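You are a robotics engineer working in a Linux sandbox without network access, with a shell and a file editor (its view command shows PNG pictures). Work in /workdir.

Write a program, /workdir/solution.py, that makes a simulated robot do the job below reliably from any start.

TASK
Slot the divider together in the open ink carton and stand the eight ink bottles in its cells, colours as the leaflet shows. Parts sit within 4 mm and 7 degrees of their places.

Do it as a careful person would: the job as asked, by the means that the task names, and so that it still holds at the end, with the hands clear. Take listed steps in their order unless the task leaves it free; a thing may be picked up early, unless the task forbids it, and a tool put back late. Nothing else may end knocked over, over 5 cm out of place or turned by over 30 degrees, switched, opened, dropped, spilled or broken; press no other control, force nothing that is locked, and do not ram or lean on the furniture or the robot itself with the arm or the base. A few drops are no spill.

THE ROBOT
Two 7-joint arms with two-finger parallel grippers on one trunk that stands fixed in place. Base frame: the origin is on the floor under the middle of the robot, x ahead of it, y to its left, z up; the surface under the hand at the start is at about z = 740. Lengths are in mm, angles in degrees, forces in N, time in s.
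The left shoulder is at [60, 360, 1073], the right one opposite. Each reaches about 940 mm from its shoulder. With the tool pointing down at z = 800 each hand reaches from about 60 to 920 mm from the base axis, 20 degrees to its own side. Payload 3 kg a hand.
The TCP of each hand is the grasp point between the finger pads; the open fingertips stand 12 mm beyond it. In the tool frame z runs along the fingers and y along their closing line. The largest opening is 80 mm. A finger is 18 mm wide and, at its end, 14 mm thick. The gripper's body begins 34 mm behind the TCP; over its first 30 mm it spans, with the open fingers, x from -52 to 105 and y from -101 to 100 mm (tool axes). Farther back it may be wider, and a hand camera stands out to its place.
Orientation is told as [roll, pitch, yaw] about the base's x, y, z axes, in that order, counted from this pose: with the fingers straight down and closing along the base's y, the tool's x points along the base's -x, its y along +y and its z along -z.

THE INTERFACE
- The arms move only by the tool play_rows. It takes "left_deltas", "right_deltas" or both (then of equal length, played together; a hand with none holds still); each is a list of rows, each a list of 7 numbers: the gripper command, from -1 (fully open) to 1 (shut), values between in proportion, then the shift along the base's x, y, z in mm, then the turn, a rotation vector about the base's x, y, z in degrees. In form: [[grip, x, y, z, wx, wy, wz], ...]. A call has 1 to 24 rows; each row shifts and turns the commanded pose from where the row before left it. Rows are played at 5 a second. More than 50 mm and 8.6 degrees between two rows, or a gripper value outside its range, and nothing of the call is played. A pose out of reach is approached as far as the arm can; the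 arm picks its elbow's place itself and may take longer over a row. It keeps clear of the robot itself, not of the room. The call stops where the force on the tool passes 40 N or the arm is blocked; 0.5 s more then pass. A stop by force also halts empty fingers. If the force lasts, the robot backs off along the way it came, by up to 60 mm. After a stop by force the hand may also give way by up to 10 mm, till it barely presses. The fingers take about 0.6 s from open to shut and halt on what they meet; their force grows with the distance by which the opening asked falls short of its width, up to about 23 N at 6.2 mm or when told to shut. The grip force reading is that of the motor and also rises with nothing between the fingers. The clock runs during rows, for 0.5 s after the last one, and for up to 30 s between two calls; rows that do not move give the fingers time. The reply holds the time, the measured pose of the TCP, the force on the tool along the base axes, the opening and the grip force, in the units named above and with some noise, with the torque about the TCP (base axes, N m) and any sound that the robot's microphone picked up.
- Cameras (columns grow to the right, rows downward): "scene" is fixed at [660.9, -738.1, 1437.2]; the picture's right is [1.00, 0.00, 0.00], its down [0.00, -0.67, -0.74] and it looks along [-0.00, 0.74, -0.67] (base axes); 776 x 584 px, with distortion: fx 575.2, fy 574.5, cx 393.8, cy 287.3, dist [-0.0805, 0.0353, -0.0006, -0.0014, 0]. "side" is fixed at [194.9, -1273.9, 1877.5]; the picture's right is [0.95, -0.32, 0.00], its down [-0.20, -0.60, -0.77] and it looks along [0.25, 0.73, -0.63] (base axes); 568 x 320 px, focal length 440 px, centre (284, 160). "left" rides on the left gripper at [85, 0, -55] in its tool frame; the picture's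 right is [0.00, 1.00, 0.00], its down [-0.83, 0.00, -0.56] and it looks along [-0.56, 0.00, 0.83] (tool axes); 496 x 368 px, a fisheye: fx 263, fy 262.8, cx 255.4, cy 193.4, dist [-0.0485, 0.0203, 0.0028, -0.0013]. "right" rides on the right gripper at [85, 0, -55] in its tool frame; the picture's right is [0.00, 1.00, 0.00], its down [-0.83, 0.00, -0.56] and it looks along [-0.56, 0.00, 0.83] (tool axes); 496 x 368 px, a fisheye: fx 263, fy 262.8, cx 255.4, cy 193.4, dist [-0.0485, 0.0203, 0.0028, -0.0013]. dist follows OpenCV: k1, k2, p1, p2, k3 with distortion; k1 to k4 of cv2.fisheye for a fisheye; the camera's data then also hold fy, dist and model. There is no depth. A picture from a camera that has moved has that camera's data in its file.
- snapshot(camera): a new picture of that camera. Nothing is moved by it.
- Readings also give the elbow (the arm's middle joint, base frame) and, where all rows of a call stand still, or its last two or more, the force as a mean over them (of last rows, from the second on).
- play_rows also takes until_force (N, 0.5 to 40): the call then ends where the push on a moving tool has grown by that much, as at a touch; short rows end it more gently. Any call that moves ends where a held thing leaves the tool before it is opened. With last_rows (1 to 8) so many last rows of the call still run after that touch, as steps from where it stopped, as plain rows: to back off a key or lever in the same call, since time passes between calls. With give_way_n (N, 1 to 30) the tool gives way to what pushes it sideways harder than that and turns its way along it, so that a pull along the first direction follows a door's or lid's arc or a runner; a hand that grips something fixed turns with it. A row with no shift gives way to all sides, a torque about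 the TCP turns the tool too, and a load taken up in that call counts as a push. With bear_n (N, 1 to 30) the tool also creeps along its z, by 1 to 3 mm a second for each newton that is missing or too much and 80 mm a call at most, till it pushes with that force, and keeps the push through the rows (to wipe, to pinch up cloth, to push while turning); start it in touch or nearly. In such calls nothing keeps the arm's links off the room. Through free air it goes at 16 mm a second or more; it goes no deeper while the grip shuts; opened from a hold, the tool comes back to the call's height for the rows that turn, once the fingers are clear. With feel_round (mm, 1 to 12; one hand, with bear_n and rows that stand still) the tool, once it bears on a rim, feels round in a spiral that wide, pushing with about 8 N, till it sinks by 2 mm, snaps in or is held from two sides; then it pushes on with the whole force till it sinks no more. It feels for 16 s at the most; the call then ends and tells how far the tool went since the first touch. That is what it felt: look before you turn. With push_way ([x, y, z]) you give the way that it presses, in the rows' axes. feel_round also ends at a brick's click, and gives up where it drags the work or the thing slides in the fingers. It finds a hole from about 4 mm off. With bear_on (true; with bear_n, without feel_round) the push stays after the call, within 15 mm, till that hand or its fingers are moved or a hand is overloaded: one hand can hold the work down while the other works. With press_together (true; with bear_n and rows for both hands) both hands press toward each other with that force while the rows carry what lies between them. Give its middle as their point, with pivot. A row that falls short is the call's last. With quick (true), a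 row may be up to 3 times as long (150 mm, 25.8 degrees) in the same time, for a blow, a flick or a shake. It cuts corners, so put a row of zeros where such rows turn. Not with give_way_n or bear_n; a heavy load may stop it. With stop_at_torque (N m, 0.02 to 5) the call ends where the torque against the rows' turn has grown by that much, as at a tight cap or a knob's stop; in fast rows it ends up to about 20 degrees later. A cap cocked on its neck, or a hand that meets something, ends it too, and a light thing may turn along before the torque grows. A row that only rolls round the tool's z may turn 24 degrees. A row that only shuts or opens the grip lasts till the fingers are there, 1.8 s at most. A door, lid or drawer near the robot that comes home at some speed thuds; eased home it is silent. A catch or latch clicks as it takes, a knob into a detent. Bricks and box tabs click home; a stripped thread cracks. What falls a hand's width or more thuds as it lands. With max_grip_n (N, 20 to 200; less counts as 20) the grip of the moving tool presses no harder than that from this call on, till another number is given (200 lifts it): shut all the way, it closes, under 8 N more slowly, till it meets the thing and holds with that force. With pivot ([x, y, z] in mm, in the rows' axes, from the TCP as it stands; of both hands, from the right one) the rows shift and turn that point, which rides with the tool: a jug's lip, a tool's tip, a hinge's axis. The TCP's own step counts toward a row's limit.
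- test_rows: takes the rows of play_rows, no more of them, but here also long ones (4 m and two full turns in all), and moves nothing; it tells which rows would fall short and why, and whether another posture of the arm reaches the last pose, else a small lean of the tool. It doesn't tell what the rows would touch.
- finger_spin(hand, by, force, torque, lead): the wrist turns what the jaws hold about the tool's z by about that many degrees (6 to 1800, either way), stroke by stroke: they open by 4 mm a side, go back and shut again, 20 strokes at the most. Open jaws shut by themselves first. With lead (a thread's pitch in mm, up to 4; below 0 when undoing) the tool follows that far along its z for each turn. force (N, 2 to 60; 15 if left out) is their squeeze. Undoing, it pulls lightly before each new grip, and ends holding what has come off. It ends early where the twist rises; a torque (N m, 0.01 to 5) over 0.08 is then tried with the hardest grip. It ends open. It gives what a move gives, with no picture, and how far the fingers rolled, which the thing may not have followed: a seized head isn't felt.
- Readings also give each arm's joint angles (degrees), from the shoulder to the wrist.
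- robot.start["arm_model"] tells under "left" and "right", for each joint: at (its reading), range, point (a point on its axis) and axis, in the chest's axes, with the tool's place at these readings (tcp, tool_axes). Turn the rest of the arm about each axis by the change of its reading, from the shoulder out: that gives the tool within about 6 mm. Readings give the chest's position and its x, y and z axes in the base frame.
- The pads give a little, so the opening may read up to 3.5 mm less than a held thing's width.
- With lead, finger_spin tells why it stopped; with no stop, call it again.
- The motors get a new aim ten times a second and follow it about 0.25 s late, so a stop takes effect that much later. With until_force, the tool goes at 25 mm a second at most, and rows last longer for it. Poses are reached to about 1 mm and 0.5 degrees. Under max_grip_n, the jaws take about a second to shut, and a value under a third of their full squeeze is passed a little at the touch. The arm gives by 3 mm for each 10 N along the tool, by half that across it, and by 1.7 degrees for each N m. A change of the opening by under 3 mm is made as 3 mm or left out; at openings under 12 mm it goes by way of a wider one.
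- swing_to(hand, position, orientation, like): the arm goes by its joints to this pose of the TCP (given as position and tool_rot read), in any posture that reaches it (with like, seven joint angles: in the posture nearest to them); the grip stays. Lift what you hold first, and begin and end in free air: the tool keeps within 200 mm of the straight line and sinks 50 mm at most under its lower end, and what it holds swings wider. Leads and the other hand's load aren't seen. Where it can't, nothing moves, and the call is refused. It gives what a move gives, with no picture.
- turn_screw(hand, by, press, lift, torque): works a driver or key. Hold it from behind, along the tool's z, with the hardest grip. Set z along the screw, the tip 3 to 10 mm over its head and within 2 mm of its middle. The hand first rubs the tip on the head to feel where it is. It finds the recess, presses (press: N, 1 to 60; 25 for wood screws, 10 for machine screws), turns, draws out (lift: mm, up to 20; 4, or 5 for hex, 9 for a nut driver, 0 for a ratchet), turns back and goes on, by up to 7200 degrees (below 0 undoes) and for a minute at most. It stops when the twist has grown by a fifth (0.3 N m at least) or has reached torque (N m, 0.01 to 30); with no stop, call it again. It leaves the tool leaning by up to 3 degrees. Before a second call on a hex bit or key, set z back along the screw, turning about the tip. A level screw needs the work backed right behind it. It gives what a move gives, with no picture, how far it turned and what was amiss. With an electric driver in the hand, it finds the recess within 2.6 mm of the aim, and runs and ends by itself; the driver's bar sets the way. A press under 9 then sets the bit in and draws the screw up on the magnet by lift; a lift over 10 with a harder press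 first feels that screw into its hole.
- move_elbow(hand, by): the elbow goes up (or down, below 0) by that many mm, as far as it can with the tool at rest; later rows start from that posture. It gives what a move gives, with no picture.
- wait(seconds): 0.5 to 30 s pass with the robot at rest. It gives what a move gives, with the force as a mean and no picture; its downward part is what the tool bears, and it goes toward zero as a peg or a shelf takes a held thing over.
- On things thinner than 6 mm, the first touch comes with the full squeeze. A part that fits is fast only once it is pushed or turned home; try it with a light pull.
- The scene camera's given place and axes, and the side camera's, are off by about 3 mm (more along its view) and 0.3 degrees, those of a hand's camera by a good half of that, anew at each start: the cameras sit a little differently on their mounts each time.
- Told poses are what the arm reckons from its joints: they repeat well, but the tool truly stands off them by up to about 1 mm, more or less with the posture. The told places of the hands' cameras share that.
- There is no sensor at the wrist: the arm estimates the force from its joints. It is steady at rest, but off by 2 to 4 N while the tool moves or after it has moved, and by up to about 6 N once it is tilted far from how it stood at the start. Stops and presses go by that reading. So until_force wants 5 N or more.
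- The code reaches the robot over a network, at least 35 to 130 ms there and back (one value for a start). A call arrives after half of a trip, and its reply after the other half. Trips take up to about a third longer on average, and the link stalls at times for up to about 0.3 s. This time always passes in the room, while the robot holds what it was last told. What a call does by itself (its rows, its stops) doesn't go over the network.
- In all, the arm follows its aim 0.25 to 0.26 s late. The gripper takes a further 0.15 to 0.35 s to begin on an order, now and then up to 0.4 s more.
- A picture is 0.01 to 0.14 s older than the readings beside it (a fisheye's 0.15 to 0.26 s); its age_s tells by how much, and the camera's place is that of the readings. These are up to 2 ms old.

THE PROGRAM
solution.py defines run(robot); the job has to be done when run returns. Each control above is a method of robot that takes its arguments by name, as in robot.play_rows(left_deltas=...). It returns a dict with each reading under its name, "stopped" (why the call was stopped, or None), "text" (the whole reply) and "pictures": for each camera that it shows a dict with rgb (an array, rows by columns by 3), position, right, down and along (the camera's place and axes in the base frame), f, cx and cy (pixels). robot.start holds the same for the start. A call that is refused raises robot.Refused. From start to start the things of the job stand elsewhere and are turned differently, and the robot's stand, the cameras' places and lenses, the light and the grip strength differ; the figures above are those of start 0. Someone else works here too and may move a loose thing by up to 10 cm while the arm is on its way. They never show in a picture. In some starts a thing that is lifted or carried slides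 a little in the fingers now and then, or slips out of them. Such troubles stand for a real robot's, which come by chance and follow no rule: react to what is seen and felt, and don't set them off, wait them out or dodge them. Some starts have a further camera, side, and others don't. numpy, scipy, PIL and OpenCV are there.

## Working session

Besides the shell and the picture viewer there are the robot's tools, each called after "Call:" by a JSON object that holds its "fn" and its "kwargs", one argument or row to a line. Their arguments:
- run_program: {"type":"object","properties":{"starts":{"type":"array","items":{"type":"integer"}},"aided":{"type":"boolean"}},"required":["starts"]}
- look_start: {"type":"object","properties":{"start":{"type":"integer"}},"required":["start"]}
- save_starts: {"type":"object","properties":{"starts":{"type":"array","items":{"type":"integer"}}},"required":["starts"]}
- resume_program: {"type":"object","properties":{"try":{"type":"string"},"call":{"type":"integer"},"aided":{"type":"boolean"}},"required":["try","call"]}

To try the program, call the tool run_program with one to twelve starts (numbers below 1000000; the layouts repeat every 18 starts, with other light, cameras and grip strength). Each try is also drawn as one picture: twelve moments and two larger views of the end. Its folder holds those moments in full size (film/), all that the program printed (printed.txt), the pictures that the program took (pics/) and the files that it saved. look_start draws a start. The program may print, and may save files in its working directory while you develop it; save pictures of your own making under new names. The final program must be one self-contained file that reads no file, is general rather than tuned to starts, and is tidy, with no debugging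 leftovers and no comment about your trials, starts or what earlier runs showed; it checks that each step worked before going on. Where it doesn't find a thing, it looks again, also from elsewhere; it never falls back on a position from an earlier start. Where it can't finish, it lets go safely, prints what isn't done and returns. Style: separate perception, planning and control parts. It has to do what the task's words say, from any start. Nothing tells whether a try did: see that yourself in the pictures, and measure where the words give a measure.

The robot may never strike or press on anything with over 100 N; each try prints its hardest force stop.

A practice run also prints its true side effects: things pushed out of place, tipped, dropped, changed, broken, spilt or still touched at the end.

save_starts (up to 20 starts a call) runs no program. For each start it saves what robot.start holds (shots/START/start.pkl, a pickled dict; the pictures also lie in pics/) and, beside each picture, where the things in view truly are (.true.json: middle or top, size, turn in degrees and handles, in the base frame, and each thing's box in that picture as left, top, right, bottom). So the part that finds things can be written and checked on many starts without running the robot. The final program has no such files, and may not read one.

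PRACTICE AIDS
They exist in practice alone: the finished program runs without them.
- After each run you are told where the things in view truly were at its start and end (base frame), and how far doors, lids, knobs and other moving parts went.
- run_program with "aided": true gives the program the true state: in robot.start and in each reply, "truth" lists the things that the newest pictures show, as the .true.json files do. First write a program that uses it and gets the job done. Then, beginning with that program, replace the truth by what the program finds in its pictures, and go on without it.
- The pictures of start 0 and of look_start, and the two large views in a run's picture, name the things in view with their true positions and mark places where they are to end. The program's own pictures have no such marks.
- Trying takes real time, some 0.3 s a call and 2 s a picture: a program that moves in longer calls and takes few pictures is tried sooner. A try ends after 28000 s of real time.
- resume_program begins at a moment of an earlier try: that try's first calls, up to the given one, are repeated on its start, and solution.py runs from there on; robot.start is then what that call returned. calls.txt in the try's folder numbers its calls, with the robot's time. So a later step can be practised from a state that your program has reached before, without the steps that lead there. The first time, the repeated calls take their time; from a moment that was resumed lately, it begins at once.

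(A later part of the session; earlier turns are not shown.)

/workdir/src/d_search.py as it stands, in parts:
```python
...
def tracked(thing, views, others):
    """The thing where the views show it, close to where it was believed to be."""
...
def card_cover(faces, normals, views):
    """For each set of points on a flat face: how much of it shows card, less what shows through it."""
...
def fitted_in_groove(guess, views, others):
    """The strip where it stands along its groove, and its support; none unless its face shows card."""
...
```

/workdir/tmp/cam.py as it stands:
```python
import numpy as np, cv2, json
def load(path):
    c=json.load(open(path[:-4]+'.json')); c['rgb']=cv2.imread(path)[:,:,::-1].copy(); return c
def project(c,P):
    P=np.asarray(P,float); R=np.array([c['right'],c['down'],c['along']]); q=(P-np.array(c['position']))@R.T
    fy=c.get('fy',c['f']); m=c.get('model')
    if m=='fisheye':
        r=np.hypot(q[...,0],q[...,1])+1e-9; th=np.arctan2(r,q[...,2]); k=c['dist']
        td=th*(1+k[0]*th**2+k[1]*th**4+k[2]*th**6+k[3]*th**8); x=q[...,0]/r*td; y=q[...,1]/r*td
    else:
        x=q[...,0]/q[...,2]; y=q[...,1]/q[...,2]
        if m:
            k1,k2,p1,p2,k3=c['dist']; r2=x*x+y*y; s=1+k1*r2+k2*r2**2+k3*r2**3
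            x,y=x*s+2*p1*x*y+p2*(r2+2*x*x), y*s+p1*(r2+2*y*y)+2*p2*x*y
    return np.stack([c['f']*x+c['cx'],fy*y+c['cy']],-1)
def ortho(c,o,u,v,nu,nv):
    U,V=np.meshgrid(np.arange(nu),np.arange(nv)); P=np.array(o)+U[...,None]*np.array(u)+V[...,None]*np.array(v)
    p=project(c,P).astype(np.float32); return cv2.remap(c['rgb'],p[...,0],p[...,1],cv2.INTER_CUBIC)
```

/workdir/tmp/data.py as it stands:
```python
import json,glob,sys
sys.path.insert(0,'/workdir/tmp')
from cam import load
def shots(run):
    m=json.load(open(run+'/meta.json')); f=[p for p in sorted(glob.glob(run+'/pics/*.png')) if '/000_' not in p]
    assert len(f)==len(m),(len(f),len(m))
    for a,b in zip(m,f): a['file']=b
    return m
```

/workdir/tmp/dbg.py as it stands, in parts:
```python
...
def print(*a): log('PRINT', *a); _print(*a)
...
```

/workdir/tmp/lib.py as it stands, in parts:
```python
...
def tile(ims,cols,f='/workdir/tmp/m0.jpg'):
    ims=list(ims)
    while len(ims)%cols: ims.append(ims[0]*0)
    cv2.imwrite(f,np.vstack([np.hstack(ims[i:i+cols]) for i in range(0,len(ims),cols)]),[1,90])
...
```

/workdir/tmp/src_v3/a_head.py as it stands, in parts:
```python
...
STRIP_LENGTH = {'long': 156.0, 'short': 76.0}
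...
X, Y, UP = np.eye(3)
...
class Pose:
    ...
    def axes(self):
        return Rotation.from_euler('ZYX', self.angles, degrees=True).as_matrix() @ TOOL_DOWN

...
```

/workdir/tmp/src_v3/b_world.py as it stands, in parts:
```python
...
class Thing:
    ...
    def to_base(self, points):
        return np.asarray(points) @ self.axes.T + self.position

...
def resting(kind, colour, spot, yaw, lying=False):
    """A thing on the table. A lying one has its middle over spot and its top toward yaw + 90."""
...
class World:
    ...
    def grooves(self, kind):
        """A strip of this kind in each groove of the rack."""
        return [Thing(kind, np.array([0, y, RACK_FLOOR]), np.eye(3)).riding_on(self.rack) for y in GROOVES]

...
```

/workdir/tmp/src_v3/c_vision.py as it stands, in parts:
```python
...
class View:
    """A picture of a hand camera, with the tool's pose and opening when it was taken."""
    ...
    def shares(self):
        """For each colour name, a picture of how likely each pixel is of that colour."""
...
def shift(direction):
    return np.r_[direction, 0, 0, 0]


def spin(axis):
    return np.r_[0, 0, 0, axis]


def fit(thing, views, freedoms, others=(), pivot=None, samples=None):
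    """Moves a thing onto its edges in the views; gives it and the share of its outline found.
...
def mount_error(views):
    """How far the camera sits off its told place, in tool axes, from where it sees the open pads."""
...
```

Call:
{"fn": "run_program", "kwargs": {
  "starts": [1000,1001,1002,1003,1004,1005,1006,1007,1008,1009,1010,1011]
}}

```text
start 1000: the program ran to its end; ended at 475 s after 339 calls; force stops 0; side effects: none; picture: runs/037_start1000/film.png
truly, at the start (base frame, mm): open ink carton middle [543.0, 102.0, 767.0], turned 115.0 degrees; long divider strip middle [607.0, 347.0, 772.0], turned -86.0 degrees; short divider strip middle [457.0, 338.0, 772.0], turned -86.0 degrees; short divider strip middle [507.0, 341.0, 772.0], turned -86.0 degrees; short divider strip middle [557.0, 344.0, 772.0], turned -86.0 degrees; black stencil ink bottle middle [623.0, -105.0, 783.0], turned 116.0 degrees; black stencil ink bottle middle [736.0, -130.0, 783.0], turned 0.0 degrees; blue stencil ink bottle middle [493.0, -80.0, 783.0], turned -85.0 degrees; blue stencil ink bottle middle [668.0, 228.0, 783.0], turned -31.0 degrees; red stencil ink bottle middle [642.0, -404.0, 783.0], turned 153.0 degrees; red stencil ink bottle middle [538.0, -207.0, 783.0], turned 3.0 degrees; green stencil ink bottle middle [382.0, -275.0, 783.0], turned -107.0 degrees; green stencil ink bottle middle [824.0, -229.0, 783.0], turned -78.0 degrees; ink pack leaflet middle [824.0, 125.0, 873.0], turned -95.0 degrees; strip rack middle [532.0, 343.0, 751.0], turned -86.0 degrees
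truly, at the end (base frame, mm): open ink carton middle [543.0, 102.0, 767.0], turned 115.0 degrees; long divider strip middle [543.0, 101.0, 768.0], turned -65.0 degrees; short divider strip middle [543.0, 102.0, 768.0], turned 25.0 degrees; short divider strip middle [526.0, 137.0, 768.0], turned 25.0 degrees; short divider strip middle [561.0, 65.0, 768.0], turned 26.0 degrees; black stencil ink bottle middle [517.0, 111.0, 787.0], turned 156.0 degrees; black stencil ink bottle middle [587.0, 55.0, 787.0], turned 87.0 degrees; blue stencil ink bottle middle [570.0, 93.0, 787.0], turned -15.0 degrees; blue stencil ink bottle middle [499.0, 148.0, 787.0], turned -2.0 degrees; red stencil ink bottle middle [550.0, 39.0, 787.0], turned -138.0 degrees; red stencil ink bottle middle [553.0, 128.0, 787.0], turned 89.0 degrees; green stencil ink bottle middle [536.0, 165.0, 787.0], turned -82.0 degrees; green stencil ink bottle middle [534.0, 75.0, 787.0], turned -24.0 degrees; strip rack middle [532.0, 343.0, 751.0], turned -86.0 degrees
done

start 1001: the program ran to its end; ended at 468 s after 327 calls; force stops 0; side effects: none; picture: runs/037_start1001/film.png
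truly, at the start (base frame, mm): open ink carton middle [696.0, 29.0, 767.0], turned 92.0 degrees; long divider strip middle [822.0, 247.0, 772.0], turned -83.0 degrees; short divider strip middle [673.0, 228.0, 772.0], turned -83.0 degrees; short divider strip middle [723.0, 234.0, 772.0], turned -83.0 degrees; short divider strip middle [773.0, 240.0, 772.0], turned -83.0 degrees; black stencil ink bottle middle [800.0, -246.0, 783.0], turned 38.0 degrees; black stencil ink bottle middle [807.0, -61.0, 783.0], turned 53.0 degrees; blue stencil ink bottle middle [675.0, -329.0, 783.0], turned -160.0 degrees; blue stencil ink bottle middle [846.0, 0.0, 783.0], turned 110.0 degrees; red stencil ink bottle middle [796.0, -162.0, 783.0], turned -74.0 degrees; red stencil ink bottle middle [765.0, -386.0, 783.0], turned -148.0 degrees; green stencil ink bottle middle [883.0, -437.0, 783.0], turned -79.0 degrees; green stencil ink bottle middle [621.0, -446.0, 783.0], turned 20.0 degrees; strip rack middle [748.0, 237.0, 751.0], turned -83.0 degrees
truly, at the end (base frame, mm): open ink carton middle [698.0, 32.0, 767.0], turned 92.0 degrees; long divider strip middle [698.0, 32.0, 768.0], turned -88.0 degrees; short divider strip middle [698.0, 32.0, 768.0], turned 2.0 degrees; short divider strip middle [697.0, 72.0, 768.0], turned 2.0 degrees; short divider strip middle [699.0, -8.0, 768.0], turned 1.0 degrees; black stencil ink bottle middle [720.0, -27.0, 787.0], turned 100.0 degrees; black stencil ink bottle middle [678.0, 52.0, 787.0], turned 85.0 degrees; blue stencil ink bottle middle [719.0, 12.0, 787.0], turned -84.0 degrees; blue stencil ink bottle middle [675.0, 91.0, 787.0], turned 81.0 degrees; red stencil ink bottle middle [717.0, 53.0, 787.0], turned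 -11.0 degrees; red stencil ink bottle middle [681.0, -27.0, 787.0], turned -100.0 degrees; green stencil ink bottle middle [678.0, 11.0, 787.0], turned -32.0 degrees; green stencil ink bottle middle [717.0, 93.0, 787.0], turned 66.0 degrees
done

start 1002: the program ran to its end; ended at 572 s after 406 calls; force stops 0; side effects: none; picture: runs/037_start1002/film.png
truly, at the start (base frame, mm): open ink carton middle [772.0, 162.0, 767.0], turned 153.0 degrees; long divider strip middle [853.0, 410.0, 772.0], turned -73.0 degrees; short divider strip middle [709.0, 366.0, 772.0], turned -73.0 degrees; short divider strip middle [757.0, 381.0, 772.0], turned -73.0 degrees; short divider strip middle [805.0, 395.0, 772.0], turned -73.0 degrees; black stencil ink bottle middle [820.0, -333.0, 783.0], turned -54.0 degrees; black stencil ink bottle middle [777.0, -49.0, 783.0], turned 170.0 degrees; blue stencil ink bottle middle [687.0, -99.0, 783.0], turned -142.0 degrees; blue stencil ink bottle middle [526.0, -189.0, 783.0], turned 80.0 degrees; red stencil ink bottle middle [660.0, 13.0, 783.0], turned -106.0 degrees; red stencil ink bottle middle [626.0, -267.0, 783.0], turned 150.0 degrees; green stencil ink bottle middle [774.0, -114.0, 783.0], turned -70.0 degrees; green stencil ink bottle middle [549.0, -90.0, 783.0], turned -87.0 degrees; strip rack middle [781.0, 388.0, 751.0], turned -73.0 degrees
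truly, at the end (base frame, mm): open ink carton middle [774.0, 165.0, 767.0], turned 154.0 degrees; long divider strip middle [773.0, 165.0, 768.0], turned -27.0 degrees; short divider strip middle [774.0, 165.0, 768.0], turned 63.0 degrees; short divider strip middle [738.0, 183.0, 768.0], turned 63.0 degrees; short divider strip middle [809.0, 147.0, 768.0], turned 63.0 degrees; black stencil ink bottle middle [747.0, 156.0, 787.0], turned 49.0 degrees; black stencil ink bottle middle [835.0, 156.0, 787.0], turned -172.0 degrees; blue stencil ink bottle middle [800.0, 174.0, 787.0], turned -123.0 degrees; blue stencil ink bottle middle [711.0, 174.0, 787.0], turned 173.0 degrees; red stencil ink bottle middle [764.0, 193.0, 787.0], turned -89.0 degrees; red stencil ink bottle middle [818.0, 121.0, 787.0], turned -148.0 degrees; green stencil ink bottle middle [783.0, 139.0, 787.0], turned 24.0 degrees; green stencil ink bottle middle [729.0, 210.0, 787.0], turned -53.0 degrees
the black bottle slipped out of the left hand
done

start 1003: the program ran to its end; ended at 493 s after 366 calls; force stops 0; side effects: none; picture: runs/037_start1003/film.png
truly, at the start (base frame, mm): open ink carton middle [590.0, -170.0, 767.0], turned -167.0 degrees; long divider strip middle [644.0, 119.0, 772.0], turned -111.0 degrees; short divider strip middle [504.0, 172.0, 772.0], turned -111.0 degrees; short divider strip middle [551.0, 155.0, 772.0], turned -111.0 degrees; short divider strip middle [598.0, 137.0, 772.0], turned -111.0 degrees; black stencil ink bottle middle [637.0, -503.0, 783.0], turned -112.0 degrees; black stencil ink bottle middle [603.0, -45.0, 783.0], turned 9.0 degrees; blue stencil ink bottle middle [645.0, -426.0, 783.0],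 turned -33.0 degrees; blue stencil ink bottle middle [725.0, -304.0, 783.0], turned 29.0 degrees; red stencil ink bottle middle [591.0, -288.0, 783.0], turned -172.0 degrees; red stencil ink bottle middle [443.0, -201.0, 783.0], turned 164.0 degrees; green stencil ink bottle middle [571.0, -374.0, 783.0], turned 115.0 degrees; green stencil ink bottle middle [651.0, -358.0, 783.0], turned 132.0 degrees; strip rack middle [574.0, 146.0, 751.0], turned -111.0 degrees
truly, at the end (base frame, mm): open ink carton middle [592.0, -170.0, 767.0], turned -167.0 degrees; long divider strip middle [591.0, -170.0, 768.0], turned 13.0 degrees; short divider strip middle [591.0, -170.0, 768.0], turned -76.0 degrees; short divider strip middle [630.0, -161.0, 768.0], turned -77.0 degrees; short divider strip middle [552.0, -179.0, 768.0], turned -77.0 degrees; black stencil ink bottle middle [606.0, -146.0, 787.0], turned -39.0 degrees; black stencil ink bottle middle [538.0, -203.0, 787.0], turned -8.0 degrees; blue stencil ink bottle middle [645.0, -136.0, 787.0], turned 85.0 degrees; blue stencil ink bottle middle [577.0, -194.0, 787.0], turned 42.0 degrees; red stencil ink bottle middle [528.0, -164.0, 787.0], turned 141.0 degrees; red stencil ink bottle middle [616.0, -185.0, 787.0], turned 161.0 degrees; green stencil ink bottle middle [655.0, -176.0, 787.0], turned 128.0 degrees; green stencil ink bottle middle [567.0, -155.0, 787.0], turned -170.0 degrees
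cannot see the black bottle in its place
done

start 1004: the program ran to its end; ended at 439 s after 319 calls; force stops 0; side effects: none; picture: runs/037_start1004/film.png
truly, at the start (base frame, mm): open ink carton middle [645.0, -46.0, 767.0], turned -6.0 degrees; long divider strip middle [589.0, 166.0, 772.0], turned -123.0 degrees; short divider strip middle [463.0, 247.0, 772.0], turned -123.0 degrees; short divider strip middle [505.0, 220.0, 772.0], turned -123.0 degrees; short divider strip middle [547.0, 193.0, 772.0], turned -123.0 degrees; black stencil ink bottle middle [515.0, 42.0, 783.0], turned -95.0 degrees; black stencil ink bottle middle [675.0, -430.0, 783.0], turned -65.0 degrees; blue stencil ink bottle middle [900.0, -301.0, 783.0], turned -110.0 degrees; blue stencil ink bottle middle [592.0, -264.0, 783.0], turned 135.0 degrees; red stencil ink bottle middle [653.0, -528.0, 783.0], turned 12.0 degrees; red stencil ink bottle middle [703.0, -195.0, 783.0], turned 61.0 degrees; green stencil ink bottle middle [577.0, -392.0, 783.0], turned 121.0 degrees; green stencil ink bottle middle [843.0, -414.0, 783.0], turned -100.0 degrees; strip rack middle [526.0, 207.0, 751.0], turned -123.0 degrees
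truly, at the end (base frame, mm): open ink carton middle [652.0, -47.0, 767.0], turned -6.0 degrees; long divider strip middle [652.0, -48.0, 768.0], turned 175.0 degrees; short divider strip middle [652.0, -47.0, 768.0], turned 85.0 degrees; short divider strip middle [612.0, -44.0, 768.0], turned 85.0 degrees; short divider strip middle [693.0, -51.0, 768.0], turned 85.0 degrees; black stencil ink bottle middle [631.0, -65.0, 787.0], turned -101.0 degrees; black stencil ink bottle middle [714.0, -33.0, 787.0], turned -56.0 degrees; blue stencil ink bottle middle [591.0, -61.0, 787.0], turned -85.0 degrees; blue stencil ink bottle middle [675.0, -30.0, 787.0], turned 129.0 degrees; red stencil ink bottle middle [710.0, -74.0, 787.0], turned 67.0 degrees; red stencil ink bottle middle [635.0, -25.0, 787.0], turned 55.0 degrees; green stencil ink bottle middle [596.0, -21.0, 787.0], turned 161.0 degrees; green stencil ink bottle middle [670.0, -69.0, 787.0], turned -62.0 degrees
done

start 1005: the program ran to its end; ended at 452 s after 330 calls; force stops 0; side effects: none; picture: runs/037_start1005/film.png
truly, at the start (base frame, mm): open ink carton middle [647.0, -49.0, 767.0], turned -85.0 degrees; long divider strip middle [777.0, 212.0, 772.0], turned -125.0 degrees; short divider strip middle [654.0, 297.0, 772.0], turned -125.0 degrees; short divider strip middle [695.0, 269.0, 772.0], turned -125.0 degrees; short divider strip middle [736.0, 240.0, 772.0], turned -125.0 degrees; black stencil ink bottle middle [557.0, 51.0, 783.0], turned 49.0 degrees; black stencil ink bottle middle [656.0, -223.0, 783.0], turned 143.0 degrees; blue stencil ink bottle middle [779.0, -326.0, 783.0], turned -32.0 degrees; blue stencil ink bottle middle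 [780.0, -391.0, 783.0], turned -78.0 degrees; red stencil ink bottle middle [571.0, -350.0, 783.0], turned -20.0 degrees; red stencil ink bottle middle [739.0, -200.0, 783.0], turned -59.0 degrees; green stencil ink bottle middle [455.0, -54.0, 783.0], turned 133.0 degrees; green stencil ink bottle middle [799.0, -85.0, 783.0], turned 86.0 degrees; strip rack middle [715.0, 254.0, 751.0], turned -125.0 degrees
truly, at the end (base frame, mm): open ink carton middle [648.0, -51.0, 767.0], turned -85.0 degrees; long divider strip middle [648.0, -51.0, 768.0], turned 96.0 degrees; short divider strip middle [648.0, -51.0, 768.0], turned -174.0 degrees; short divider strip middle [644.0, -11.0, 768.0], turned -175.0 degrees; short divider strip middle [652.0, -91.0, 768.0], turned -174.0 degrees; black stencil ink bottle middle [627.0, -33.0, 787.0], turned 55.0 degrees; black stencil ink bottle middle [674.0, -108.0, 787.0], turned -152.0 degrees; blue stencil ink bottle middle [624.0, 7.0, 787.0], turned -27.0 degrees; blue stencil ink bottle middle [671.0, -68.0, 787.0], turned 32.0 degrees; red stencil ink bottle middle [666.0, -29.0, 787.0], turned 61.0 degrees; red stencil ink bottle middle [634.0, -112.0, 787.0], turned -25.0 degrees; green stencil ink bottle middle [662.0, 11.0, 787.0], turned 153.0 degrees; green stencil ink bottle middle [631.0, -73.0, 787.0], turned 122.0 degrees
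done

start 1006: the program ran to its end; ended at 448 s after 332 calls; force stops 0; side effects: none; picture: runs/037_start1006/film.png
truly, at the start (base frame, mm): open ink carton middle [528.0, -15.0, 767.0], turned 120.0 degrees; long divider strip middle [640.0, 228.0, 772.0], turned -70.0 degrees; short divider strip middle [499.0, 177.0, 772.0], turned -70.0 degrees; short divider strip middle [546.0, 194.0, 772.0], turned -70.0 degrees; short divider strip middle [593.0, 211.0, 772.0], turned -70.0 degrees; black stencil ink bottle middle [915.0, -260.0, 783.0], turned 101.0 degrees; black stencil ink bottle middle [731.0, -41.0, 783.0], turned -1.0 degrees; blue stencil ink bottle middle [598.0, -254.0, 783.0], turned -34.0 degrees; blue stencil ink bottle middle [865.0, 43.0, 783.0], turned 22.0 degrees; red stencil ink bottle middle [686.0, -207.0, 783.0], turned -157.0 degrees; red stencil ink bottle middle [549.0, -430.0, 783.0], turned -158.0 degrees; green stencil ink bottle middle [772.0, -250.0, 783.0], turned -57.0 degrees; green stencil ink bottle middle [826.0, -352.0, 783.0], turned 32.0 degrees; strip rack middle [570.0, 202.0, 751.0], turned -70.0 degrees
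truly, at the end (base frame, mm): open ink carton middle [531.0, -16.0, 767.0], turned 120.0 degrees; long divider strip middle [531.0, -15.0, 768.0], turned -60.0 degrees; short divider strip middle [531.0, -15.0, 768.0], turned 30.0 degrees; short divider strip middle [511.0, 19.0, 768.0], turned 30.0 degrees; short divider strip middle [551.0, -50.0, 768.0], turned 30.0 degrees; black stencil ink bottle middle [504.0, -9.0, 787.0], turned 160.0 degrees; black stencil ink bottle middle [578.0, -58.0, 787.0], turned 73.0 degrees; blue stencil ink bottle middle [558.0, -22.0, 787.0], turned 56.0 degrees; blue stencil ink bottle middle [485.0, 27.0, 787.0], turned 52.0 degrees; red stencil ink bottle middle [539.0, 11.0, 787.0], turned -67.0 degrees; red stencil ink bottle middle [545.0, -77.0, 787.0], turned -68.0 degrees; green stencil ink bottle middle [525.0, -43.0, 787.0], turned 2.0 degrees; green stencil ink bottle middle [519.0, 47.0, 787.0], turned 77.0 degrees
done

start 1007: the program ran to its end; ended at 699 s after 562 calls; force stops 0; side effects: none; picture: runs/037_start1007/film.png
truly, at the start (base frame, mm): open ink carton middle [613.0, -4.0, 767.0], turned -98.0 degrees; long divider strip middle [687.0, 191.0, 772.0], turned -108.0 degrees; short divider strip middle [544.0, 236.0, 772.0], turned -108.0 degrees; short divider strip middle [591.0, 221.0, 772.0], turned -108.0 degrees; short divider strip middle [639.0, 206.0, 772.0], turned -108.0 degrees; black stencil ink bottle middle [705.0, -422.0, 783.0], turned -1.0 degrees; black stencil ink bottle middle [733.0, -95.0, 783.0], turned 120.0 degrees; blue stencil ink bottle middle [664.0, -203.0, 783.0], turned 156.0 degrees; blue stencil ink bottle middle [790.0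, -185.0, 783.0], turned 170.0 degrees; red stencil ink bottle middle [649.0, -283.0, 783.0], turned -55.0 degrees; red stencil ink bottle middle [759.0, -294.0, 783.0], turned 151.0 degrees; green stencil ink bottle middle [516.0, -361.0, 783.0], turned 127.0 degrees; green stencil ink bottle middle [815.0, -363.0, 783.0], turned -112.0 degrees; strip rack middle [615.0, 214.0, 751.0], turned -108.0 degrees
truly, at the end (base frame, mm): open ink carton middle [613.0, -4.0, 767.0], turned -98.0 degrees; long divider strip middle [613.0, -3.0, 768.0], turned -98.0 degrees; short divider strip middle [618.0, 36.0, 768.0], turned -8.0 degrees; short divider strip middle [591.0, 221.0, 772.0], turned -108.0 degrees; short divider strip middle [613.0, -4.0, 768.0], turned -8.0 degrees; black stencil ink bottle middle [705.0, -422.0, 783.0], turned -1.0 degrees; black stencil ink bottle middle [733.0, -95.0, 783.0], turned 120.0 degrees; blue stencil ink bottle middle [664.0, -203.0, 783.0], turned 156.0 degrees; blue stencil ink bottle middle [790.0, -185.0, 783.0], turned 170.0 degrees; red stencil ink bottle middle [649.0, -283.0, 783.0], turned -55.0 degrees; red stencil ink bottle middle [759.0, -294.0, 783.0], turned 151.0 degrees; green stencil ink bottle middle [516.0, -361.0, 783.0], turned 127.0 degrees; green stencil ink bottle middle [815.0, -363.0, 783.0], turned -112.0 degrees
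no way found to bring the next part to its place
no way found to bring the next part to its place
no way found to bring the next part to its place
no way found to bring the next part to its place
no way found to bring the next part to its place
no way found to bring the next part to its place
no way found to bring the next part to its place
no way found to bring the next part to its place
not done: short strip, green bottle, red bottle, blue bottle, black bottle, blue bottle, black bottle, green bottle, red bottle

start 1008: the program ran to its end; ended at 676 s after 457 calls; force stops 0; side effects: none; picture: runs/037_start1008/film.png
truly, at the start (base frame, mm): open ink carton middle [765.0, -24.0, 767.0], turned -1.0 degrees; long divider strip middle [679.0, 244.0, 772.0], turned -76.0 degrees; short divider strip middle [533.0, 207.0, 772.0], turned -76.0 degrees; short divider strip middle [582.0, 220.0, 772.0], turned -76.0 degrees; short divider strip middle [630.0, 232.0, 772.0], turned -76.0 degrees; black stencil ink bottle middle [693.0, -120.0, 783.0], turned 127.0 degrees; black stencil ink bottle middle [721.0, -358.0, 783.0], turned 25.0 degrees; blue stencil ink bottle middle [835.0, -258.0, 783.0], turned 118.0 degrees; blue stencil ink bottle middle [539.0, -132.0, 783.0], turned -143.0 degrees; red stencil ink bottle middle [628.0, 16.0, 783.0], turned 112.0 degrees; red stencil ink bottle middle [568.0, -399.0, 783.0], turned 51.0 degrees; green stencil ink bottle middle [658.0, -209.0, 783.0], turned -62.0 degrees; green stencil ink bottle middle [788.0, 66.0, 783.0], turned -59.0 degrees; strip rack middle [606.0, 226.0, 751.0], turned -76.0 degrees
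truly, at the end (base frame, mm): open ink carton middle [767.0, -22.0, 767.0], turned -1.0 degrees; long divider strip middle [767.0, -22.0, 768.0], turned -2.0 degrees; short divider strip middle [768.0, -22.0, 768.0], turned -91.0 degrees; short divider strip middle [727.0, -21.0, 768.0], turned -92.0 degrees; short divider strip middle [807.0, -23.0, 768.0], turned -92.0 degrees; black stencil ink bottle middle [747.0, -42.0, 787.0], turned 155.0 degrees; black stencil ink bottle middle [826.0, -4.0, 787.0], turned -142.0 degrees; blue stencil ink bottle middle [706.0, -41.0, 787.0], turned 145.0 degrees; blue stencil ink bottle middle [787.0, -3.0, 787.0], turned -159.0 degrees; red stencil ink bottle middle [827.0, -43.0, 787.0], turned 125.0 degrees; red stencil ink bottle middle [748.0, -2.0, 787.0], turned 65.0 degrees; green stencil ink bottle middle [707.0, -2.0, 787.0], turned -50.0 degrees; green stencil ink bottle middle [787.0, -43.0, 787.0], turned -76.0 degrees
the blue bottle slipped out of the right hand
done

start 1009: the program ran to its end; ended at 427 s after 334 calls; force stops 0; side effects: none; picture: runs/037_start1009/film.png
truly, at the start (base frame, mm): open ink carton middle [473.0, -111.0, 767.0], turned 48.0 degrees; long divider strip middle [763.0, 183.0, 772.0], turned -51.0 degrees; short divider strip middle [646.0, 89.0, 772.0], turned -51.0 degrees; short divider strip middle [685.0, 120.0, 772.0], turned -51.0 degrees; short divider strip middle [724.0, 152.0, 772.0], turned -51.0 degrees; black stencil ink bottle middle [769.0, -101.0, 783.0], turned -67.0 degrees; black stencil ink bottle middle [689.0, -394.0, 783.0], turned -158.0 degrees; blue stencil ink bottle middle [638.0, -245.0, 783.0], turned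 -8.0 degrees; blue stencil ink bottle middle [745.0, -183.0, 783.0], turned 90.0 degrees; red stencil ink bottle middle [650.0, -31.0, 783.0], turned -136.0 degrees; red stencil ink bottle middle [625.0, -105.0, 783.0], turned -161.0 degrees; green stencil ink bottle middle [622.0, -399.0, 783.0], turned -37.0 degrees; green stencil ink bottle middle [671.0, -178.0, 783.0], turned 25.0 degrees; strip rack middle [705.0, 136.0, 751.0], turned -51.0 degrees
truly, at the end (base frame, mm): open ink carton middle [471.0, -117.0, 767.0], turned 47.0 degrees; long divider strip middle [471.0, -117.0, 768.0], turned -133.0 degrees; short divider strip middle [471.0, -117.0, 768.0], turned -43.0 degrees; short divider strip middle [498.0, -88.0, 768.0], turned -43.0 degrees; short divider strip middle [444.0, -146.0, 768.0], turned -42.0 degrees; black stencil ink bottle middle [470.0, -89.0, 787.0], turned -80.0 degrees; black stencil ink bottle middle [445.0, -174.0, 787.0], turned -127.0 degrees; blue stencil ink bottle middle [497.0, -59.0, 787.0], turned -66.0 degrees; blue stencil ink bottle middle [473.0, -145.0, 787.0], turned 108.0 degrees; red stencil ink bottle middle [500.0, -116.0, 787.0], turned -135.0 degrees; red stencil ink bottle middle [416.0, -148.0, 787.0], turned 171.0 degrees; green stencil ink bottle middle [443.0, -118.0, 787.0], turned -35.0 degrees; green stencil ink bottle middle [525.0, -87.0, 787.0], turned 43.0 degrees
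done

start 1010: the program ran to its end; ended at 919 s after 675 calls; force stops 0; side effects: none; picture: runs/037_start1010/film.png
truly, at the start (base frame, mm): open ink carton middle [569.0, 203.0, 767.0], turned -133.0 degrees; long divider strip middle [754.0, 369.0, 772.0], turned -106.0 degrees; short divider strip middle [610.0, 412.0, 772.0], turned -106.0 degrees; short divider strip middle [658.0, 397.0, 772.0], turned -106.0 degrees; short divider strip middle [706.0, 383.0, 772.0], turned -106.0 degrees; black stencil ink bottle middle [812.0, -256.0, 783.0], turned -149.0 degrees; black stencil ink bottle middle [682.0, -180.0, 783.0], turned 154.0 degrees; blue stencil ink bottle middle [593.0, 38.0, 783.0], turned 63.0 degrees; blue stencil ink bottle middle [710.0, 19.0, 783.0], turned -139.0 degrees; red stencil ink bottle middle [654.0, -94.0, 783.0], turned -176.0 degrees; red stencil ink bottle middle [707.0, 187.0, 783.0], turned -83.0 degrees; green stencil ink bottle middle [571.0, -291.0, 783.0], turned -67.0 degrees; green stencil ink bottle middle [723.0, -244.0, 783.0], turned 103.0 degrees; strip rack middle [682.0, 390.0, 751.0], turned -106.0 degrees; ink pack leaflet middle [921.0, 83.0, 873.0], turned -86.0 degrees
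truly, at the end (base frame, mm): open ink carton middle [570.0, 202.0, 767.0], turned -133.0 degrees; long divider strip middle [570.0, 202.0, 768.0], turned -133.0 degrees; short divider strip middle [543.0, 173.0, 768.0], turned 136.0 degrees; short divider strip middle [570.0, 202.0, 768.0], turned 137.0 degrees; short divider strip middle [598.0, 231.0, 768.0], turned 137.0 degrees; black stencil ink bottle middle [569.0, 230.0, 787.0], turned -163.0 degrees; black stencil ink bottle middle [544.0, 145.0, 787.0], turned -175.0 degrees; blue stencil ink bottle middle [571.0, 173.0, 787.0], turned 125.0 degrees; blue stencil ink bottle middle [596.0, 259.0, 787.0], turned -152.0 degrees; red stencil ink bottle middle [516.0, 172.0, 787.0], turned -115.0 degrees; red stencil ink bottle middle [599.0, 203.0, 787.0], turned -37.0 degrees; green stencil ink bottle middle [541.0, 200.0, 787.0], turned -16.0 degrees; green stencil ink bottle middle [625.0, 232.0, 787.0], turned -54.0 degrees; strip rack middle [681.0, 391.0, 751.0], turned -106.0 degrees
no way found to bring the next part to its place
the green bottle slipped out of the right hand
the green bottle slipped out of the right hand
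the green bottle slipped out of the right hand
the green bottle slipped out of the right hand
done

start 1011: the program ran to its end; ended at 429 s after 328 calls; force stops 0; side effects: none; picture: runs/037_start1011/film.png
truly, at the start (base frame, mm): open ink carton middle [560.0, -27.0, 767.0], turned 20.0 degrees; long divider strip middle [618.0, 306.0, 772.0], turned -73.0 degrees; short divider strip middle [474.0, 262.0, 772.0], turned -73.0 degrees; short divider strip middle [522.0, 276.0, 772.0], turned -73.0 degrees; short divider strip middle [570.0, 291.0, 772.0], turned -73.0 degrees; black stencil ink bottle middle [632.0, -412.0, 783.0], turned 126.0 degrees; black stencil ink bottle middle [466.0, -214.0, 783.0], turned -134.0 degrees; blue stencil ink bottle middle [560.0, -132.0, 783.0], turned 164.0 degrees; blue stencil ink bottle middle [446.0, -139.0, 783.0], turned -122.0 degrees; red stencil ink bottle middle [759.0, -23.0, 783.0], turned -139.0 degrees; red stencil ink bottle middle [720.0, -105.0, 783.0], turned -117.0 degrees; green stencil ink bottle middle [775.0, -304.0, 783.0], turned 97.0 degrees; green stencil ink bottle middle [350.0, -161.0, 783.0], turned -115.0 degrees; strip rack middle [546.0, 284.0, 751.0], turned -73.0 degrees
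truly, at the end (base frame, mm): open ink carton middle [565.0, -26.0, 767.0], turned 19.0 degrees; long divider strip middle [564.0, -26.0, 768.0], turned 19.0 degrees; short divider strip middle [565.0, -26.0, 768.0], turned -71.0 degrees; short divider strip middle [602.0, -13.0, 768.0], turned -71.0 degrees; short divider strip middle [526.0, -39.0, 768.0], turned -71.0 degrees; black stencil ink bottle middle [577.0, -1.0, 787.0], turned 100.0 degrees; black stencil ink bottle middle [514.0, -65.0, 787.0], turned -115.0 degrees; blue stencil ink bottle middle [616.0, 13.0, 787.0], turned -132.0 degrees; blue stencil ink bottle middle [553.0, -52.0, 787.0], turned -118.0 degrees; red stencil ink bottle middle [590.0, -39.0, 787.0], turned -135.0 degrees; red stencil ink bottle middle [501.0, -28.0, 787.0], turned -158.0 degrees; green stencil ink bottle middle [627.0, -25.0, 787.0], turned 132.0 degrees; green stencil ink bottle middle [540.0, -13.0, 787.0], turned -81.0 degrees; strip rack middle [546.0, 284.0, 751.0], turned -73.0 degrees
done
```

```bash
cd /workdir; cmp solution.py tmp/final_v1.py && echo same; ls runs/037_start1007/pics | grep png | tr '\n' ' ' | cut -c1-1500; echo; cat tmp/lib.py; cat tmp/mt.py
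```

```text
same
000_left.png 000_right.png 000_scene.png 000_side.png 006_right.png 009_right.png 013_right.png 019_left.png 022_left.png 026_left.png 030_left.png 033_left.png 038_left.png 042_left.png 045_left.png 049_left.png 052_left.png 056_left.png 062_right.png 065_right.png 069_right.png 075_left.png 085_left.png 087_left.png 100_left.png 103_left.png 107_left.png 120_left.png 122_left.png 141_left.png 144_left.png 148_left.png 161_left.png 163_left.png 175_left.png 179_left.png 183_left.png 186_left.png 190_left.png 195_right.png 198_right.png 202_right.png 205_right.png 211_left.png 215_left.png 219_left.png 222_left.png 225_left.png 228_left.png 231_left.png 237_right.png 240_right.png 243_right.png 248_right.png 251_right.png 254_right.png 259_left.png 262_left.png 266_left.png 269_left.png 272_left.png 277_left.png 280_left.png 283_left.png 286_left.png 289_left.png 292_left.png 298_right.png 301_right.png 304_right.png 308_right.png 312_right.png 315_right.png 320_left.png 323_left.png 326_left.png 330_left.png 333_left.png 337_left.png 349_left.png 352_left.png 355_left.png 358_left.png 361_left.png 367_right.png 370_right.png 373_right.png 377_right.png 380_right.png 383_right.png 389_left.png 392_left.png 395_left.png 398_left.png 401_left.png 406_left.png 409_left.png 412_left.png 415_left.png 418_left.png 421_left.png 426_right.png 430_right.png 433_right.png 437_right.png 440_right.png 443_right.png 448_left.png 451_left.png 455_left.png 458_left.png 461_left.png 465_left

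import sys, json, glob, os
sys.path.insert(0,'/workdir/tmp')
from data import shots
from cam import load
_src=''.join(open(f).read() for f in sorted(glob.glob('/workdir/src/[a-z]_*.py')))
exec(compile(_src,'solution','exec'),globals())
RUNS={1:'007_start1',2:'007_start2',0:'009_start0',**{i:f'008_start{i}' for i in range(3,10)},**{i:f'009_start{i}' for i in range(10,18)}}
def run_shots(i): return shots('/workdir/runs/'+RUNS[i])
def mkview(m,err=np.zeros(3)): return View(load(m['file']),m['opening'],err)
def true_things(truth):
    out=[]
    for t in truth:
        n=t['name']; c=np.array(t['centre'],float); A=turn(t['yaw']*UP)
        k='carton' if 'carton' in n else 'rack' if 'rack' in n else 'long' if 'long' in n else 'short' if 'short' in n else 'bottle' if 'bottle' in n else 'leaflet'
        if k=='leaflet':
            if 'leaflet' not in SHAPES: continue
            out.append(resting(k,'paper',c+A@(0,-96.5,0),t['yaw'])); continue
        th=Thing(k,c-(t['size'][2]/2+1)*UP,A,n.split()[0] if k=='bottle' else 'card'); th.tilt_true=t['tilt']; out.append(th)
    return out
def draw(view,things,scale=2,others=(),col=(0,255,255),im=None,samples=None):
    if im is None: im=cv2.resize(np.clip(view.rgb[:,:,::-1]*1.3,0,255).astype(np.uint8),None,fx=scale,fy=scale,interpolation=cv2.INTER_CUBIC)
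    for t in things:
        own=t.shape.outline(t.to_own(view.eye)) if samples is None else samples; P=t.to_base(own[:,:3]); px=view.project(P); seen=np.ones(len(P),bool)
        if samples is None:
            seen=sample(view.free,px)>.5
            for o in (*things,*others): seen&=~o.hides(P,view.eye)
        for u,v in (px[seen]+.5)*scale-.5: cv2.circle(im,(int(u*16),int(v*16)),14,col,-1,cv2.LINE_AA,4)
    return im
def tile(ims,cols,f='/workdir/tmp/m0.jpg'):
    ims=list(ims)
    while len(ims)%cols: ims.append(ims[0]*0)
    cv2.imwrite(f,np.vstack([np.hstack(ims[i:i+cols]) for i in range(0,len(ims),cols)]),[1,90])
np.set_printoptions(suppress=True,precision=2,linewidth=200)
def errs(m):
    return {h:mount_error([mkview(x) for x in m if x['cam']==h and x['tag']=='survey'][:2]) for h in ('left','right')}
INKS=('red','green','blue','black')
import cv2, numpy as np, sys
# usage: mt.py out cols scale files...
out,cols,sc=sys.argv[1],int(sys.argv[2]),float(sys.argv[3])
ims=[cv2.imread(f) for f in sys.argv[4:]]
h,w=ims[0].shape[:2]
ims=[cv2.resize(im,(int(w*sc),int(h*sc)),interpolation=cv2.INTER_CUBIC if sc>1 else cv2.INTER_AREA) for im in ims]
for im,f in zip(ims,sys.argv[4:]): cv2.putText(im,f.split('/')[-1][:-4],(4,14),0,0.45,(0,255,255),1)
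while len(ims)%cols: ims.append(ims[0]*0)
cv2.imwrite(out,np.vstack([np.hstack(ims[i:i+cols]) for i in range(0,len(ims),cols)]))
```

View /workdir/runs/037_start1007/film.png

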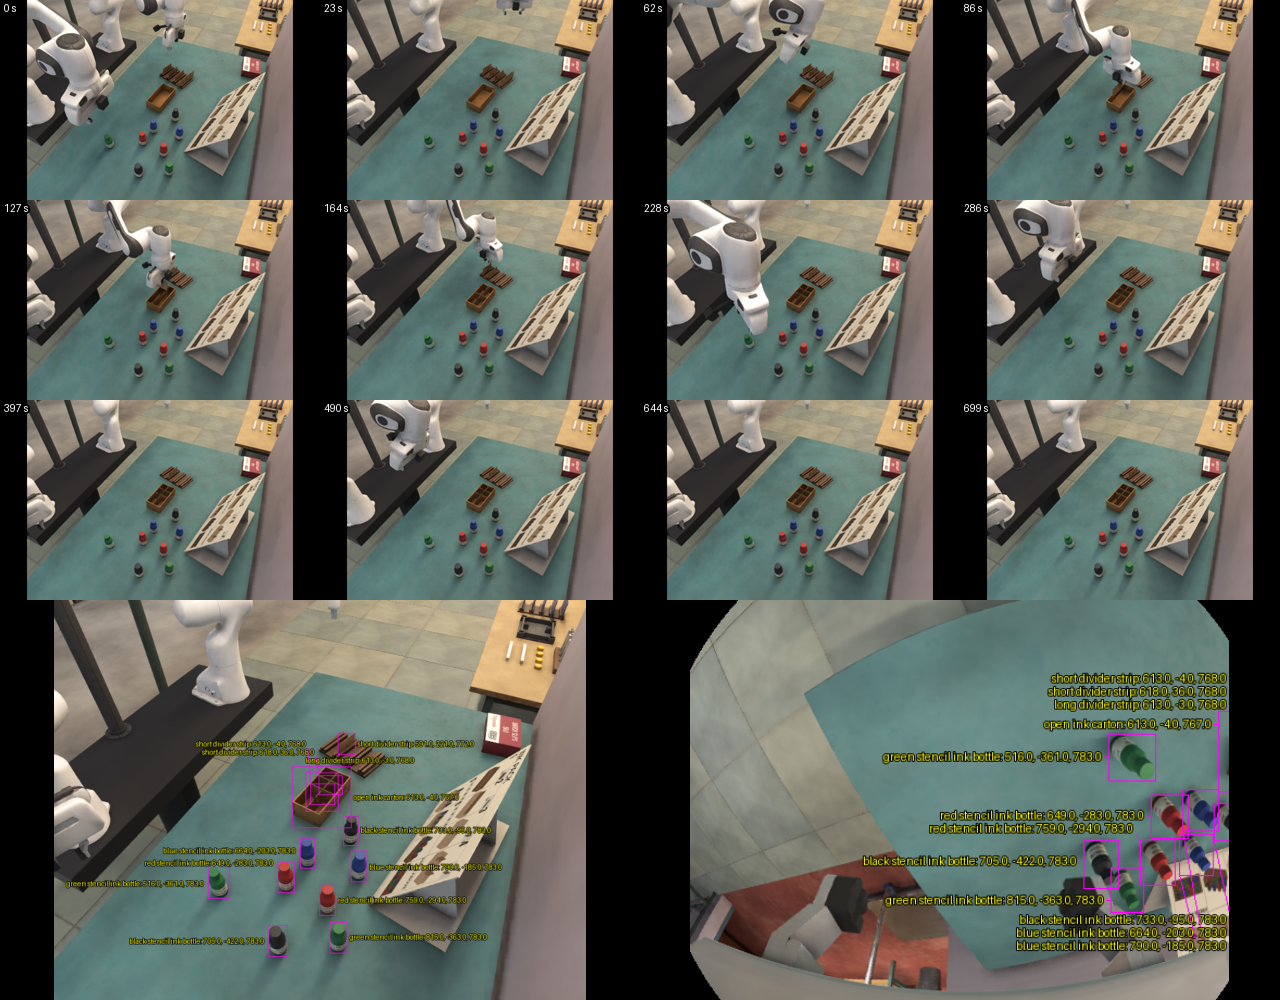

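```bash
cd /workdir; cat tmp/cam.py | head -30; head -40 runs/037_start1007/calls.txt | cut -c1-110 | grep -n snap; cat > tmp/ev50.py <<'E'
from lib import *
def rackviews(run, nums, hand='left'):
    d=f'/workdir/runs/{run}/pics/'
    surv=[f for f in sorted(glob.glob(d+f'*_{hand}.png')) if not f.endswith(f'000_{hand}.png')][:3]
    err=mount_error([View(load(f),80.,np.zeros(3)) for f in surv])
    return [View(load(d+f'{n:03d}_{hand}.png'),80.,err) for n in nums], err
if __name__=='__main__':
    ims=[]
    for run,nums,rack,carton in (('037_start1007',(30,33,38),((615,214),-108),((613,-4),-98)),('037_start1007',(222,225,228),((615,214),-108),((613,-4),-98))):
        V,err=rackviews(run,nums); print('err',err)
        w=World(); w.rack=resting('rack','card',rack[0],rack[1]); w.carton=resting('carton','card',*carton)
        w.rack=tracked(w.rack,V,[w.carton]); print(w.rack.position,w.rack.yaw)
        for gs in zip(w.grooves('long'),w.grooves('short')):
            for g in gs:
                along,across,end=g.axes[:,0],g.axes[:,1],STRIP_LENGTH[g.kind]/2
                face=g.to_base([(x,0,z) for x in np.arange(1-end,end,2) for z in (27,35,43)])
                cov=card_cover(face[None],across,V)[0]
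                s,sup=fit(g,V,[(shift(along),4),(shift(across),1),(spin(along),7)],[w.rack,w.carton])
                print('  ',g.kind,g.position[:2].round(),f'cover {cov:.2f} support {sup:.2f} ->',round(fitted_in_groove(g,V,[w.rack,w.carton])[1],2),end=' |')
            print()
        for v in V:
            im=np.clip(v.rgb[:,:,::-1]*1.3,0,255).astype(np.uint8); c=v.project(w.rack.position+20*UP).astype(int)
            m=(np.dstack([v.shares['table'],v.shares['card'],v.shares['wood']])*255).astype(np.uint8)
            crop=lambda a: cv2.resize(cv2.getRectSubPix(a,(260,240),tuple(map(float,c))),None,fx=.8,fy=.8)
            ims+= [crop(im),crop(m)]
    tile(ims,6)
E
cd tmp; python3 ev50.py
```

```text
import numpy as np, cv2, json
def load(path):
    c=json.load(open(path[:-4]+'.json')); c['rgb']=cv2.imread(path)[:,:,::-1].copy(); return c
def project(c,P):
    P=np.asarray(P,float); R=np.array([c['right'],c['down'],c['along']]); q=(P-np.array(c['position']))@R.T
    fy=c.get('fy',c['f']); m=c.get('model')
    if m=='fisheye':
        r=np.hypot(q[...,0],q[...,1])+1e-9; th=np.arctan2(r,q[...,2]); k=c['dist']
        td=th*(1+k[0]*th**2+k[1]*th**4+k[2]*th**6+k[3]*th**8); x=q[...,0]/r*td; y=q[...,1]/r*td
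    else:
        x=q[...,0]/q[...,2]; y=q[...,1]/q[...,2]
        if m:
            k1,k2,p1,p2,k3=c['dist']; r2=x*x+y*y; s=1+k1*r2+k2*r2**2+k3*r2**3
            x,y=x*s+2*p1*x*y+p2*(r2+2*x*x), y*s+p1*(r2+2*y*y)+2*p2*x*y
    return np.stack([c['f']*x+c['cx'],fy*y+c['cy']],-1)
def ortho(c,o,u,v,nu,nv):
    U,V=np.meshgrid(np.arange(nu),np.arange(nv)); P=np.array(o)+U[...,None]*np.array(u)+V[...,None]*np.array(v)
    p=project(c,P).astype(np.float32); return cv2.remap(c['rgb'],p[...,0],p[...,1],cv2.INTER_CUBIC)
5:5 5.5 s snapshot
8:8 7.5 s snapshot
11:11 11.2 s snapshot
16:16 17.6 s snapshot
19:19 19.7 s snapshot
22:22 23.3 s snapshot
25:25 30.3 s snapshot
28:28 33.2 s snapshot
32:32 39.9 s snapshot
35:35 44.3 s snapshot
38:38 48.1 s snapshot
err [-1.02  0.58  0.43]
[614.65 211.97 739.  ] -107.7708783642015
   long [543. 235.] cover -0.30 support 0.23 -> 0.0 |   short [543. 235.] cover 0.35 support 0.76 -> 0.76 |
   long [591. 220.] cover -0.46 support 0.25 -> 0.0 |   short [591. 220.] cover -0.01 support 0.62 -> 0.0 |
   long [638. 204.] cover -0.23 support 0.23 -> 0.0 |   short [638. 204.] cover 0.44 support 0.59 -> 0.59 |
   long [686. 189.] cover 0.68 support 0.68 -> 0.68 |   short [686. 189.] cover 0.62 support 0.50 -> 0.58 |
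err [-1.02  0.58  0.43]
[613.93 210.09 739.  ] -107.69580064065313
   long [542. 233.] cover -0.74 support 0.23 -> 0.0 |   short [542. 233.] cover -0.70 support 0.22 -> 0.0 |
   long [590. 218.] cover -0.19 support 0.19 -> 0.0 |   short [590. 218.] cover 0.36 support 0.44 -> 0.44 |
   long [638. 202.] cover -0.88 support 0.19 -> 0.0 |   short [638. 202.] cover -0.95 support 0.45 -> 0.0 |
   long [685. 187.] cover -0.82 support 0.19 -> 0.0 |   short [685. 187.] cover -0.79 support 0.38 -> 0.0 |
```

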